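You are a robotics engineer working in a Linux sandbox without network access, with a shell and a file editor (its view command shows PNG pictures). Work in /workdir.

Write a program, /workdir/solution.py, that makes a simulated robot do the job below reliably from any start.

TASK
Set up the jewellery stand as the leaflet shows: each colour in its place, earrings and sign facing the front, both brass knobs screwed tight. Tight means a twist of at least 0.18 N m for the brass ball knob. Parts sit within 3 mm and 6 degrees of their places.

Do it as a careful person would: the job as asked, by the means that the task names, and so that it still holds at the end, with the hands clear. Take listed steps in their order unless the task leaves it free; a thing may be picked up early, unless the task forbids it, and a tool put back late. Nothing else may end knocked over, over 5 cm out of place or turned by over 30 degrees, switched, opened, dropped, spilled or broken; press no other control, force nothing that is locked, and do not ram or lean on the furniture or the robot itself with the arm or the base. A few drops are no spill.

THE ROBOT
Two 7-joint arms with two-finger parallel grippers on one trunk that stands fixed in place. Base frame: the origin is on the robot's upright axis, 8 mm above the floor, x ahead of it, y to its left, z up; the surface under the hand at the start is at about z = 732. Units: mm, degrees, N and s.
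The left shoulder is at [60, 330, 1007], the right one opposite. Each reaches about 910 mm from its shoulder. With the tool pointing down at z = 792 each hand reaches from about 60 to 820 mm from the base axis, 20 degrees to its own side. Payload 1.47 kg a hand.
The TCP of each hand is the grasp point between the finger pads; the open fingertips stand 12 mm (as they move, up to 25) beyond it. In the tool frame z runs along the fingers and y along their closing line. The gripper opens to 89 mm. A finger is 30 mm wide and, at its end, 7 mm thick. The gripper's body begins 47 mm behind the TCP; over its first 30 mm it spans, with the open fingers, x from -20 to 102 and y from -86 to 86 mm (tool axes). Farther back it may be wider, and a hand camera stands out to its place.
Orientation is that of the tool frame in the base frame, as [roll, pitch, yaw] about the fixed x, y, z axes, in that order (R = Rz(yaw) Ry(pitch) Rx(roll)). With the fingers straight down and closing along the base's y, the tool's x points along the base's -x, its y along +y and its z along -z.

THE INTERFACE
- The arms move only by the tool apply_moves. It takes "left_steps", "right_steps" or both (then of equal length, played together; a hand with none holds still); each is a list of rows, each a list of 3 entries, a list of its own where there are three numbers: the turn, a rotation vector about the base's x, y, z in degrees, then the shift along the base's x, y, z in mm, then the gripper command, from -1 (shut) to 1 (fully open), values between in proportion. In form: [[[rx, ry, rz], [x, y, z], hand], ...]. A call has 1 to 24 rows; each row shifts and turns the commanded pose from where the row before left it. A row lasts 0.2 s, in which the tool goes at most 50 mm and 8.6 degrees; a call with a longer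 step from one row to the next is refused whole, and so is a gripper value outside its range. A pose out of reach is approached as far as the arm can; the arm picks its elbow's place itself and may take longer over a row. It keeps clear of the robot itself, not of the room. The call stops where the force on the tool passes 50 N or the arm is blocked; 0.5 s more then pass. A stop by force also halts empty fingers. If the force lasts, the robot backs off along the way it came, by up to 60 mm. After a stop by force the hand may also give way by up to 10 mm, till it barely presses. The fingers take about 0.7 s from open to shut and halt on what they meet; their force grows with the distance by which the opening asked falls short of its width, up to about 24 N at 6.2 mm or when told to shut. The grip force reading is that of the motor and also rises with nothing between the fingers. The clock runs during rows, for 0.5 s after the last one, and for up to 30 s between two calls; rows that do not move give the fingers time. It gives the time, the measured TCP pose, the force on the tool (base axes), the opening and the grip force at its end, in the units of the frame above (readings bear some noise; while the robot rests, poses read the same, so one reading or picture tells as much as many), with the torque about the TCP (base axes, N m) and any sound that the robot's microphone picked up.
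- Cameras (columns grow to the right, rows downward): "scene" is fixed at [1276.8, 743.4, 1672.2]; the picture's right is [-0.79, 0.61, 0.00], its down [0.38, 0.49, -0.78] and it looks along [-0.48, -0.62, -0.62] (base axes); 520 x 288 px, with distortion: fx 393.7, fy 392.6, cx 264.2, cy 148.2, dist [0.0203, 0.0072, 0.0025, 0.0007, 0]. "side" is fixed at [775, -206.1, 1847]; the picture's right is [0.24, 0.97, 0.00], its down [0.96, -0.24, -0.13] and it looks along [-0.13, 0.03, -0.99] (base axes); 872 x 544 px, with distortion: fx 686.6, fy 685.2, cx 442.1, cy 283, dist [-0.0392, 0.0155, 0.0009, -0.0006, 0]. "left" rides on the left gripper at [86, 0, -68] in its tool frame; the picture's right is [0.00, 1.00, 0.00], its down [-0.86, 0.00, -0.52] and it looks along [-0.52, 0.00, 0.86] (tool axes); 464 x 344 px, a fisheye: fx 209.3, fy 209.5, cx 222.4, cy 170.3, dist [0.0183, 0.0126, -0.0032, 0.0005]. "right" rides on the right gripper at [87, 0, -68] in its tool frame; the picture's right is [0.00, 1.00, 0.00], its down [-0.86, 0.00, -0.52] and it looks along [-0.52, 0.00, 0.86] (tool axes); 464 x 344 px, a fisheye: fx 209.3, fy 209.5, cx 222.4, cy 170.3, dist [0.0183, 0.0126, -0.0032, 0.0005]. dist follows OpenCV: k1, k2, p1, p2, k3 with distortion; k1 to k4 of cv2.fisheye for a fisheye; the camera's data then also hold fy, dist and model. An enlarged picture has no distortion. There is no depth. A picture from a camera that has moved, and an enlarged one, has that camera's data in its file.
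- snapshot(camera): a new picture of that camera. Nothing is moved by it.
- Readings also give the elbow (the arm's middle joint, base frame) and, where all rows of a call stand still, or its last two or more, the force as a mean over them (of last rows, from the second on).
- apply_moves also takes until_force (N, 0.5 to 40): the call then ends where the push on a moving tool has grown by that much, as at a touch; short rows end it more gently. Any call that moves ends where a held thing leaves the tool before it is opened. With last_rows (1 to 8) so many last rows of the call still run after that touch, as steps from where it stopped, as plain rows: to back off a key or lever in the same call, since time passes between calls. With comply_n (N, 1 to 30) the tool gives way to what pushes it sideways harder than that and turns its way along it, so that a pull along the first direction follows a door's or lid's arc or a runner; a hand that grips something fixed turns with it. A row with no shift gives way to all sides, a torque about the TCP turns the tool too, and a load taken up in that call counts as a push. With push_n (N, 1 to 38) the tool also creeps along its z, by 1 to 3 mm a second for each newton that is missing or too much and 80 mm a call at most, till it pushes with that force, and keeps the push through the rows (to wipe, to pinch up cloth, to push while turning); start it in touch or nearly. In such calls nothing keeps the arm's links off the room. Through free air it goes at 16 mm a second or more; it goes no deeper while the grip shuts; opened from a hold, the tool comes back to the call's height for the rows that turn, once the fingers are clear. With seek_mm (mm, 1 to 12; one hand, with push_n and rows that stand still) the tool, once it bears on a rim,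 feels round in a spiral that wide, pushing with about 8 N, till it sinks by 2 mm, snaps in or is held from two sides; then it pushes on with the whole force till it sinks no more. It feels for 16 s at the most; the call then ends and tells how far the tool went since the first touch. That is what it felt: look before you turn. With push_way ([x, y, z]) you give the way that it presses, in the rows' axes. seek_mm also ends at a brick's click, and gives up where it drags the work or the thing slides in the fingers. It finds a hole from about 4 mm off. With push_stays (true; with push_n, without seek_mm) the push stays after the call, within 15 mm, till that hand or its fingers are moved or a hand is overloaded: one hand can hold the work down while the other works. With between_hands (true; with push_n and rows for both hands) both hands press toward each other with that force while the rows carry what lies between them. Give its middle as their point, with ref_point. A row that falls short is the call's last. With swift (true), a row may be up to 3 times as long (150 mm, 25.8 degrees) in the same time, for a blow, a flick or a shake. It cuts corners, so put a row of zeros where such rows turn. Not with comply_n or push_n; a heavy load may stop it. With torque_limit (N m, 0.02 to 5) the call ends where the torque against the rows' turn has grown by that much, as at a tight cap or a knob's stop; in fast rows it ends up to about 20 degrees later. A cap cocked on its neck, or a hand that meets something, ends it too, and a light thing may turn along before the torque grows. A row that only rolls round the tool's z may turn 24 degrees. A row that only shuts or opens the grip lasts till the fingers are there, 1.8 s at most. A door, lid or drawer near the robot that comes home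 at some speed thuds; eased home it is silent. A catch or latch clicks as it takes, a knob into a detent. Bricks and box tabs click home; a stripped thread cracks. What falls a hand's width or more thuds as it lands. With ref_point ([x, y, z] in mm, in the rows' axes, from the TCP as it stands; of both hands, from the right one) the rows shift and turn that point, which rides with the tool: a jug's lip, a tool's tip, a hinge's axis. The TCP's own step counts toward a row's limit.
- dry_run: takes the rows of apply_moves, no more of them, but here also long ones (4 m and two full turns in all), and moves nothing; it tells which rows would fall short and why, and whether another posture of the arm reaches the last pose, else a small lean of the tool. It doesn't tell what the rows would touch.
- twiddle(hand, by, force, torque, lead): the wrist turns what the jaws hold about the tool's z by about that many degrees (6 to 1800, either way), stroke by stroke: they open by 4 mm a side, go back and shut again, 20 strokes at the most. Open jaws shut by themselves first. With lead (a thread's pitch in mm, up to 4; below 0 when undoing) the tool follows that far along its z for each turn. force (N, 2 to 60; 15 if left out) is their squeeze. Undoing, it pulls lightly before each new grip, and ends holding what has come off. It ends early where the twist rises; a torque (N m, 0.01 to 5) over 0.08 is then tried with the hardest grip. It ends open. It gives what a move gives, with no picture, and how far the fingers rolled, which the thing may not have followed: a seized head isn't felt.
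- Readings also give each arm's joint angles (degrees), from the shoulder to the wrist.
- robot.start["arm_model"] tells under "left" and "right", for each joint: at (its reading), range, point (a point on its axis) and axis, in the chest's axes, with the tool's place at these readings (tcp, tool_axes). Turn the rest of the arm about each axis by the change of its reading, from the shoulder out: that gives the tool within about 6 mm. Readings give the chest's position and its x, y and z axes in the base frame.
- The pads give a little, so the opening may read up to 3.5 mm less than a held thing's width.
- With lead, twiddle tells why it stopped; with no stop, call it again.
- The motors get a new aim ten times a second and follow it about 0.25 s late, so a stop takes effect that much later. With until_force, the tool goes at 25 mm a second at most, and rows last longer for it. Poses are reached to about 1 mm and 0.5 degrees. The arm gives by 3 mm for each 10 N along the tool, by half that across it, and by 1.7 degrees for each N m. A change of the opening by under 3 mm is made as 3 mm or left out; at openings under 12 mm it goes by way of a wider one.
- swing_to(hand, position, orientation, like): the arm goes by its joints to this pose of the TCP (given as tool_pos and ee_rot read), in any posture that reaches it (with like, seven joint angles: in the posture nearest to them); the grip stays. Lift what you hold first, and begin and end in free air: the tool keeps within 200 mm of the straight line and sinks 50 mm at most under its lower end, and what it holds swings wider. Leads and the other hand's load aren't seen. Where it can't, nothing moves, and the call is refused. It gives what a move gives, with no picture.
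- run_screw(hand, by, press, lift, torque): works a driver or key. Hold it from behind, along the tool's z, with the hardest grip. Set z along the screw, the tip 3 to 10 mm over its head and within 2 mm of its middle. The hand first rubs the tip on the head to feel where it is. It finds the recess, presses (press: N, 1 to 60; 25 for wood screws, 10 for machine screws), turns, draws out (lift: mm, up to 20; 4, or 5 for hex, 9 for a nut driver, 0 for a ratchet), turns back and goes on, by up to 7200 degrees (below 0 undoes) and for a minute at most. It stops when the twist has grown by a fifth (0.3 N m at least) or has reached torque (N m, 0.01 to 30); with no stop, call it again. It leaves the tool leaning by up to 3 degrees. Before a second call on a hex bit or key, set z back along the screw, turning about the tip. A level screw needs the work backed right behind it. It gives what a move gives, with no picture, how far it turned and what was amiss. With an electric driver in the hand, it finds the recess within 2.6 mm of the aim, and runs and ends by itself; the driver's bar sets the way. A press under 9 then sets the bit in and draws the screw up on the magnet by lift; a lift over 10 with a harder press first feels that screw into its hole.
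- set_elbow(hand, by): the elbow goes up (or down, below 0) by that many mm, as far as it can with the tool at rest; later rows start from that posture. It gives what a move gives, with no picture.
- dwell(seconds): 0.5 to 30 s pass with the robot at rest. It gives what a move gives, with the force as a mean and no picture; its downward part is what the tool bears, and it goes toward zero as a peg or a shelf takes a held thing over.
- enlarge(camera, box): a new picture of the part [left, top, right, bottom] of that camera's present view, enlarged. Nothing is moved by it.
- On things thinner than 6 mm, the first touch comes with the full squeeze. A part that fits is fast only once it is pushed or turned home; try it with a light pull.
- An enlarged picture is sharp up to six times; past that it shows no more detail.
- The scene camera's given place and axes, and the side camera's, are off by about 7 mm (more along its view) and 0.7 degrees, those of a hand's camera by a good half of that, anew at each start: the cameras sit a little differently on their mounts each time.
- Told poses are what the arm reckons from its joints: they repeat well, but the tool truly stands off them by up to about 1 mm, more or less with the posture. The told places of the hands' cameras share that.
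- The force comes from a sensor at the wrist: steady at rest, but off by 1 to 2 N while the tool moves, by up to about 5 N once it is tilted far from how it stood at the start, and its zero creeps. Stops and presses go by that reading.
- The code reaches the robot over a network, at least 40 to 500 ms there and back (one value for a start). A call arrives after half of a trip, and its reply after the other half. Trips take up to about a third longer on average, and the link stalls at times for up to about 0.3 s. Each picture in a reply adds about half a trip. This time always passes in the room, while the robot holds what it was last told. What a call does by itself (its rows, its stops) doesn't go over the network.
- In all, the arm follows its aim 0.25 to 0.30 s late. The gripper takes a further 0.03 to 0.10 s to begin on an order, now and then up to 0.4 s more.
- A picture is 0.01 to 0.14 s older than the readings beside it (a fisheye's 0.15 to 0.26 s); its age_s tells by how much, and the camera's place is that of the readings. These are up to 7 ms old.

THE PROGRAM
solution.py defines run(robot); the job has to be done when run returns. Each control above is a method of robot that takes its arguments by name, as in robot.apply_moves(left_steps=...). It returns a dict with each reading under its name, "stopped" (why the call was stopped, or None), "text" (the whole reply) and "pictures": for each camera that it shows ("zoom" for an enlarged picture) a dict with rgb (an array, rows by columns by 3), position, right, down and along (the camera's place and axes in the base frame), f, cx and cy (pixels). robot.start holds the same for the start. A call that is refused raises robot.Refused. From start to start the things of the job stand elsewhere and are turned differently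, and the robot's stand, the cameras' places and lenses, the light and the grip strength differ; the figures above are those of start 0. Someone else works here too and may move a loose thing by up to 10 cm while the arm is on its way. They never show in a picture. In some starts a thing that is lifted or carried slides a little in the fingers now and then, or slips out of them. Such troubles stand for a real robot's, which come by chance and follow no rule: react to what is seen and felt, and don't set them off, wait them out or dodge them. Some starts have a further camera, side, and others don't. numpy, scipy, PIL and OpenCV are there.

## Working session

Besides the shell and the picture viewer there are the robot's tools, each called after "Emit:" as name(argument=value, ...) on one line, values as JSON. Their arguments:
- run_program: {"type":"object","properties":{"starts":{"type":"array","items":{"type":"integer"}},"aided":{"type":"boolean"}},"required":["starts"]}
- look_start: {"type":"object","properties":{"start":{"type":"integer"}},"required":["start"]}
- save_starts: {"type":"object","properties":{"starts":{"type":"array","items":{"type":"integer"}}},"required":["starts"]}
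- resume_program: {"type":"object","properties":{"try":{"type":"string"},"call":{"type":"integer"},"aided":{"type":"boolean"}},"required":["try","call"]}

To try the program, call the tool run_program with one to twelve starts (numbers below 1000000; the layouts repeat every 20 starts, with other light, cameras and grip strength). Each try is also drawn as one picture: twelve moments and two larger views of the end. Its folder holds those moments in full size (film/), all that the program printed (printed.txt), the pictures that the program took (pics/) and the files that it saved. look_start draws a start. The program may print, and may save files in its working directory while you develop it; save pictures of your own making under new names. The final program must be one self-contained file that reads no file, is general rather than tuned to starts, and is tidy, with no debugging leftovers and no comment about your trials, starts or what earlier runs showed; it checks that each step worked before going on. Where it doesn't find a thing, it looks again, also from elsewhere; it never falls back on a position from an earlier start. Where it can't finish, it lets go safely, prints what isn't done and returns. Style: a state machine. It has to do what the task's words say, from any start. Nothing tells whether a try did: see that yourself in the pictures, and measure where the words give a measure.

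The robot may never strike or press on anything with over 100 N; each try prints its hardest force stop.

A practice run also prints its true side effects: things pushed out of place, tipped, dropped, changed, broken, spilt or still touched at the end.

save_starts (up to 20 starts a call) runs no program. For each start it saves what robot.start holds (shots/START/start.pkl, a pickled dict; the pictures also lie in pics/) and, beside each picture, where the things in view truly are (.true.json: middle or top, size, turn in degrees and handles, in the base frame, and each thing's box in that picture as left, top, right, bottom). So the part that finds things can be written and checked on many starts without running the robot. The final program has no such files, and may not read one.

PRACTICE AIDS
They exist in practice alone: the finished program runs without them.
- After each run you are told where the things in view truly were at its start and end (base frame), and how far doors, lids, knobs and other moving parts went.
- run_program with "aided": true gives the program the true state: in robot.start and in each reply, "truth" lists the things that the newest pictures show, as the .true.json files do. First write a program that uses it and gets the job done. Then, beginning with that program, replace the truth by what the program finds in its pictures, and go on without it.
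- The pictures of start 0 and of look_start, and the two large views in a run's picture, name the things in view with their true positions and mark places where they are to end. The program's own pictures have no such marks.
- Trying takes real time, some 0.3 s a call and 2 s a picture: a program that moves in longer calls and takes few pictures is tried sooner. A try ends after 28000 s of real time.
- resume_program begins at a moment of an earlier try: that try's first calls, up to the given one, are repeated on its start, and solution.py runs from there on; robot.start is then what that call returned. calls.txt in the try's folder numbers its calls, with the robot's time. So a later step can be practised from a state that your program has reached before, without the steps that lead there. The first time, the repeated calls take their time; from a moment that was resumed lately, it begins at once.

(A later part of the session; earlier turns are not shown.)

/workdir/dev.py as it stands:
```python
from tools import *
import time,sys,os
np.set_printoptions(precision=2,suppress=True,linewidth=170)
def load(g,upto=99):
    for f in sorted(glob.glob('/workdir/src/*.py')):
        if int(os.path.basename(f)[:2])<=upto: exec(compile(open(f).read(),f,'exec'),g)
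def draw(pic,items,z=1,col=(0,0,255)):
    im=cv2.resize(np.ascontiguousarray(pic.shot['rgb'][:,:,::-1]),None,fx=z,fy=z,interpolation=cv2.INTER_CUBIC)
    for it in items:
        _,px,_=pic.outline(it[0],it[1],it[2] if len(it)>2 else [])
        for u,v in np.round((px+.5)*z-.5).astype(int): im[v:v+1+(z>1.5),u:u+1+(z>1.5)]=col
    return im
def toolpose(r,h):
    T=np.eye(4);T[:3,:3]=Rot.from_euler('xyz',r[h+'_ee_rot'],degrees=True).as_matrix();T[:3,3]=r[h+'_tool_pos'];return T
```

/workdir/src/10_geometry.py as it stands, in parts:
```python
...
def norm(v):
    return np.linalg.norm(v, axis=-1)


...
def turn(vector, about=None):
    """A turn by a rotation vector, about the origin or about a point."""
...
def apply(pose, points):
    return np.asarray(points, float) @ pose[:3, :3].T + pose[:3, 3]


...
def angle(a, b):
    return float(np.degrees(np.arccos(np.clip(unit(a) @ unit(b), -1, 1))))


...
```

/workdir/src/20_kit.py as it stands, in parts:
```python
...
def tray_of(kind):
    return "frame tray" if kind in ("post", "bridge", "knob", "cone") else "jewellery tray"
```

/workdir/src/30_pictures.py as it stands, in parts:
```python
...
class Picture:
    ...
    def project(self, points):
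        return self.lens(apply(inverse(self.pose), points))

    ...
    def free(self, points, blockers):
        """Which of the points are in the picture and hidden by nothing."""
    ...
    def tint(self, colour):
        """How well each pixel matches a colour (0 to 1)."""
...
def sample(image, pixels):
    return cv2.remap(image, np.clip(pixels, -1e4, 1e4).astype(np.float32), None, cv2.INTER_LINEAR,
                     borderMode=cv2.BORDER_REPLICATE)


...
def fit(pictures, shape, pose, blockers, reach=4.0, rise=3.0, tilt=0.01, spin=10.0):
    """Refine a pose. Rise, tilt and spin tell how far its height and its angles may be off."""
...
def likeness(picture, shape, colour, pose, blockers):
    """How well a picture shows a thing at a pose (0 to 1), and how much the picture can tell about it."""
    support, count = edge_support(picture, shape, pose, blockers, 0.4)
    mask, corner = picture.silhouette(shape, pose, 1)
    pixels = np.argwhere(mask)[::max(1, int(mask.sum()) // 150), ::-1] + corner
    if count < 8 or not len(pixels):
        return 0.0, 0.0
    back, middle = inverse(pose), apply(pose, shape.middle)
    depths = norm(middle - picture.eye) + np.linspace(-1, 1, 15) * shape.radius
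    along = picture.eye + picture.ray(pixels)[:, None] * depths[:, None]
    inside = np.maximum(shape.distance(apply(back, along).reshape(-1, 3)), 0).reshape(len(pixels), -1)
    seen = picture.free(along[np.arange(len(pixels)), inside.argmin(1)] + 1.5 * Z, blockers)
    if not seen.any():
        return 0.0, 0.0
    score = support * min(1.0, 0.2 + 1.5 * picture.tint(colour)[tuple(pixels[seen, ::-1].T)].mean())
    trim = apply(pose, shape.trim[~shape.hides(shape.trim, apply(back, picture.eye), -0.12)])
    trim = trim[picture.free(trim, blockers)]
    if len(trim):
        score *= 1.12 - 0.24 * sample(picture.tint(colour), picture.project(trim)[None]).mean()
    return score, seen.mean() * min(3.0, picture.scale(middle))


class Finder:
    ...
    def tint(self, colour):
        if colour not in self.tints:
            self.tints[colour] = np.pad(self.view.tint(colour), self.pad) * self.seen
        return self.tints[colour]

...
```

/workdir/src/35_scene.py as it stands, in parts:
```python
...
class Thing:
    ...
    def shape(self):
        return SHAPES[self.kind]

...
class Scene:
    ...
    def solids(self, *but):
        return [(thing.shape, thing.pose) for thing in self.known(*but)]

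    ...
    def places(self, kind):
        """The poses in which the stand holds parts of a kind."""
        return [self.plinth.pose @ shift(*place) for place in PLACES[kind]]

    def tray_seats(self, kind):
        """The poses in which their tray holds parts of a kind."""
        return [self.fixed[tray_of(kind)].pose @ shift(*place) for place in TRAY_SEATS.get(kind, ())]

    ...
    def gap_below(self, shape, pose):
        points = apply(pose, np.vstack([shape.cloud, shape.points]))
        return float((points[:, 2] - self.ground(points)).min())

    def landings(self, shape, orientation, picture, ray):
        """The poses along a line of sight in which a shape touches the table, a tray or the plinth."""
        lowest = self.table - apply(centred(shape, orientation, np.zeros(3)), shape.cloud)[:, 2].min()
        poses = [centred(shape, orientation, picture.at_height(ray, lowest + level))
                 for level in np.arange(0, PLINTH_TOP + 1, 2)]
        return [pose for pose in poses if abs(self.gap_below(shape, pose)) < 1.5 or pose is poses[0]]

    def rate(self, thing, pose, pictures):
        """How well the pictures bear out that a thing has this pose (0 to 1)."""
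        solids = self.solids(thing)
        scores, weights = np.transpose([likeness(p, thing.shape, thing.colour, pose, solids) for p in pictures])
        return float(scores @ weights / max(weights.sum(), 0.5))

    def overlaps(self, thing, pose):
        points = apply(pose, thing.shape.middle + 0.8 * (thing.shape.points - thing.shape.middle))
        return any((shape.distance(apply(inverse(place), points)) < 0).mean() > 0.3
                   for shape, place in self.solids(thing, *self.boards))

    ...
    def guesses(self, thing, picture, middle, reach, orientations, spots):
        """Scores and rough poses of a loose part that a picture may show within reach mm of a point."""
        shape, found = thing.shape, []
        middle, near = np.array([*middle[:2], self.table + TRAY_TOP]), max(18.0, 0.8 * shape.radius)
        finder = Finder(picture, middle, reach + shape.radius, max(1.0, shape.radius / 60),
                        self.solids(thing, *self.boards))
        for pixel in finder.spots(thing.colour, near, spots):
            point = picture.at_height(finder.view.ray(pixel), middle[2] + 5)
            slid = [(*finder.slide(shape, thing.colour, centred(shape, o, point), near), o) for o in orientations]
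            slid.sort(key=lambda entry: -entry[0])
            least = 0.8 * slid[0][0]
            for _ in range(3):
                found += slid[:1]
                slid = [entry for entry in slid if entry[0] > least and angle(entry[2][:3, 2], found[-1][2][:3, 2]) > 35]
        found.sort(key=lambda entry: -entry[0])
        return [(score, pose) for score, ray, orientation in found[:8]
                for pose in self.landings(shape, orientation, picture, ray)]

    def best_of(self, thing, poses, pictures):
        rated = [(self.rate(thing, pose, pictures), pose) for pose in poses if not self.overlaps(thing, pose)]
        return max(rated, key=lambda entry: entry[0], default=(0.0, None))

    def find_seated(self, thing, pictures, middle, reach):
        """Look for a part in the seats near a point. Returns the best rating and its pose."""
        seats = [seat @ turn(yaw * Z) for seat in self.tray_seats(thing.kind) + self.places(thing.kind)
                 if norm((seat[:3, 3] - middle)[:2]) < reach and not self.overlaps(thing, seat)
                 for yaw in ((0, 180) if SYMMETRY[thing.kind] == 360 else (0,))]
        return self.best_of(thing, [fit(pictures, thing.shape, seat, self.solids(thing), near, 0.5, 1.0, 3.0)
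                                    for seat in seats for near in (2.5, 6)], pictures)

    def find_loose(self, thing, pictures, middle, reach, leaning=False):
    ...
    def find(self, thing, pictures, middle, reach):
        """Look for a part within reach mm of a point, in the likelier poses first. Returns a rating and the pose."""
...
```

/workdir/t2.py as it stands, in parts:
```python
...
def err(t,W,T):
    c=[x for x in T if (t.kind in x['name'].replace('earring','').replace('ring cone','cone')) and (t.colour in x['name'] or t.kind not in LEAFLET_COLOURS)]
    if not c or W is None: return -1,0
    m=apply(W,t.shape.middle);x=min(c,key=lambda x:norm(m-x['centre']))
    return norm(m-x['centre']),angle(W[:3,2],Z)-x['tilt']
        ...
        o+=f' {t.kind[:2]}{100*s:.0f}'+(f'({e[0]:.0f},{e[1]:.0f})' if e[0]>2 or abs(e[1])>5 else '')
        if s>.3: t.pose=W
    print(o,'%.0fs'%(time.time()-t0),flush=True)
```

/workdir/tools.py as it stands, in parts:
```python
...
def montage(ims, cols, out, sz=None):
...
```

```bash
cd /workdir && python3 - <<'EOF'
p='src/30_pictures.py';s=open(p).read()
s=s.replace('''    trim = trim[picture.free(trim, blockers)]
    if len(trim):
        score *= 1.12 - 0.24 * sample(picture.tint(colour), picture.project(trim)[None]).mean()
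''','''    body = cv2.convexHull(np.float32(picture.project(apply(pose, shape.corners[0]))))
    trim = [pixel for pixel in picture.project(trim[picture.free(trim, blockers)])
            if cv2.pointPolygonTest(body, tuple(pixel), True) > 2]
    if trim:
        score *= 1.12 - 0.24 * sample(picture.tint(colour), np.array([trim])).mean()
''')
open(p,'w').write(s)
p='src/35_scene.py';s=open(p).read()
s=s.replace("if abs(self.gap_below(shape, pose)) < 1.5 or pose is poses[0]]","if abs(self.gap_below(shape, pose)) < 1.5] or poses[:1]")
s=s.replace('''        found.sort(key=lambda entry: -entry[0])
        return [(score, pose) for score, ray, orientation in found[:8]
''','''        found.sort(key=lambda entry: -entry[0])
        distinct = [(score, ray, o) for rank, (score, ray, o) in enumerate(found)
                    if not any(angle(ray, other) < 0.7 and angle(o[:3, 2], p[:3, 2]) < 10 for _, other, p in found[:rank])]
        return [(score, pose) for score, ray, orientation in distinct[:8]
''')
s=s.replace('''        seats = [seat @ turn(yaw * Z) for seat in self.tray_seats(thing.kind) + self.places(thing.kind)
                 if norm((seat[:3, 3] - middle)[:2]) < reach and not self.overlaps(thing, seat)
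                 for yaw in ((0, 180) if SYMMETRY[thing.kind] == 360 else (0,))]
        return self.best_of(thing, [fit(pictures, thing.shape, seat, self.solids(thing), near, 0.5, 1.0, 3.0)
                                    for seat in seats for near in (2.5, 6)], pictures)
''','''        seats = [seat for seat in self.tray_seats(thing.kind) + self.places(thing.kind)
                 if norm((seat[:3, 3] - middle)[:2]) < reach and not self.overlaps(thing, seat)]
        return self.best_of(thing, [fit(pictures, thing.shape, seat, self.solids(thing), near, 0.5, 1.0, 3.0)
                                    for seat in seats for near in (2.5, 6)], pictures)

    def turned_round(self, thing, pictures):
        """Whether the pictures show a card or the sign facing the other way than its pose says."""
        rating = self.rate(thing, thing.pose, pictures)
        return SYMMETRY[thing.kind] == 360 and self.rate(thing, thing.pose @ turn(180 * Z), pictures) > 1.12 * rating
''')
open(p,'w').write(s)
p='t2.py';s=open(p).read()
s=s.replace("        if s>.3: t.pose=W\n","        if s>.3:\n            t.pose=W\n            if sc.turned_round(t,P[tray_of(t.kind)]): o+='FLIP'\n")
s=s.replace("    print(o,'%.0fs'","""    t=[t for t in sc.parts if t.colour=='teal'][0];pp=get('teal')+get('teal2')
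    if pp:
        s,W=sc.find(t,pp,t.middle,25);e=err(t,W,T);o+=' | teal %.0f(%.0f,%.0f)'%(100*s,*e)
        if f[5:7] in('20','26','53','52','54','48'): montage([draw(p,[(t.shape,W,sc.solids(t))]) for p in pp],2,f'v/teal{f[5:7]}.png')
    print(o,'%.0fs'""")
open(p,'w').write(s)
EOF
export OMP_NUM_THREADS=1 OPENBLAS_NUM_THREADS=1; (timeout 560 python3 t2.py 0 > o0.txt 2>&1 & timeout 560 python3 t2.py 1 > o1.txt 2>&1; wait); cat o0.txt o1.txt; python3 -c "
from dev import *
montage(sorted(glob.glob('v/teal*.png')),3,'v/a.png',(600,300))"
```

```text
20 br72 po62(2,1) po55(2,1) ca58 ca58 ca68 si54 pa82(2,1) pa76(2,1) pa79(2,1) kn77 kn74 ri73 ri68 ri37(2,5) co78 co73 co56 | teal 40(5,174) 30s
26 br70 po60 po45 ca65 ca59 ca71 si67 pa81 pa87 pa83 kn71 kn68 ri72 ri69 ri51(3,62) co62 co60 co57 | teal 82(1,82) 33s
42 br79 po66 po66 ca69 ca69 ca80 si81 pa97 pa82 pa88 kn82 kn81 ri77 ri71 ri62(2,13) co88 co82 co62 | teal 83(1,0) 28s
44 br73 po56(2,0) po46(2,1) ca74 ca62 ca81 si63 pa89 pa90 pa82 kn71 kn70 ri77 ri69 ri61(2,1) co77 co74 co54 | teal 77(2,1) 24s
47 br83 po63 po54 ca71(2,-0) ca68 ca79 si74 pa94 pa81 pa82 kn75 kn70 ri81 ri74 ri71 co89 co85 co62 | teal 80(1,0) 25s
49 br87 po65(3,0) po54(3,0) ca73 ca71 ca71 si63 pa89 pa83 pa81 kn78 kn73 ri73 ri72 ri74 co83 co82 co65 | teal 84(1,0) 25s
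51 br79 po57 po51 ca61 ca61 ca69 si62 pa70 pa83 pa91 kn74 kn74 ri68 ri65 ri64 co64 co60 co60 | teal 77(1,0) 31s
53 br76 po57 po48 ca65 ca62 ca70 si63 pa92 pa85 pa81 kn80 kn77 ri75 ri61 ri44(4,167) co77 co76 co74 | teal 70(1,0) 31s
56 br74 po55 po53 ca70(2,1) ca65 ca76 si62 pa78 pa81 pa81 kn77 kn69 ri72 ri64 ri67 co79 co69 co53(2,-2) | teal 77(2,0) 32s
58 br78 po65 po60 ca61(3,0) ca58 ca72 si63 pa85 pa76 pa77 kn85 kn82 ri72 ri67 ri64 co84 co79 co77 | teal 76(1,1) 23s
21 br76 po54 po53 ca73 ca71 ca75 si65 pa89 pa87 pa82 kn84 kn73 ri81 ri77 ri54 co74 co66 co58 | teal 82(2,-2) 30s
35 br84 po63 po52 ca67 ca59 ca64 si66 pa87 pa87 pa81 kn77 kn74 ri69 ri66 ri63 co71 co70 co61 | teal 74(0,0) 27s
43 br80 po62(2,1) po55 ca72 ca69 ca74 si66 pa85 pa85 pa83 kn75 kn71 ri78 ri77 ri73 co81 co80 co69 | teal 78(2,0) 23s
45 br86 po69(2,0) po50(2,1) ca75 ca68 ca84 si74 pa93 pa79 pa91 kn75 kn69 ri81 ri72 ri74 co77 co66 co61 | teal 77(1,1) 26s
48 br76 po59 po50 ca79 ca66 ca79(2,1) si84 pa87 pa82 pa82 kn82 kn79 ri76 ri80 ri66 co77 co75 co68 | teal 87(2,74) 32s
50 br76 po58 po55 ca68 ca57 ca68 si74 pa82 pa78 pa81 kn80 kn61 ri75 ri72 ri69(2,0) co80 co75 co73 | teal 58(2,1) 26s
52 br80 po57 po46 ca81 ca75 ca81 si86 pa80 pa79 pa95 kn67 kn46 ri80 ri73 ri39(2,17) co80 co77 co60 | teal 53(1,1) 36s
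54 br83 po63 po49 ca65 ca65 ca62 si53 pa81 pa82 pa85 kn76 kn63 ri62 ri58 ri63(3,30) co78 co74 co68 | teal 74(1,1) 33s
57 br80 po62(2,1) po53 ca79 ca67 ca80 si76 pa85 pa83 pa82 kn73 kn72 ri82 ri78 ri70 co89 co81 co76 | teal 84(1,0) 29s
59 br86 po67(3,0) po50 ca68 ca61 ca68 si58 pa91 pa83 pa78 kn76 kn74 ri69 ri64 ri67 co79 co67 co63 | teal 75(1,0) 26s
```

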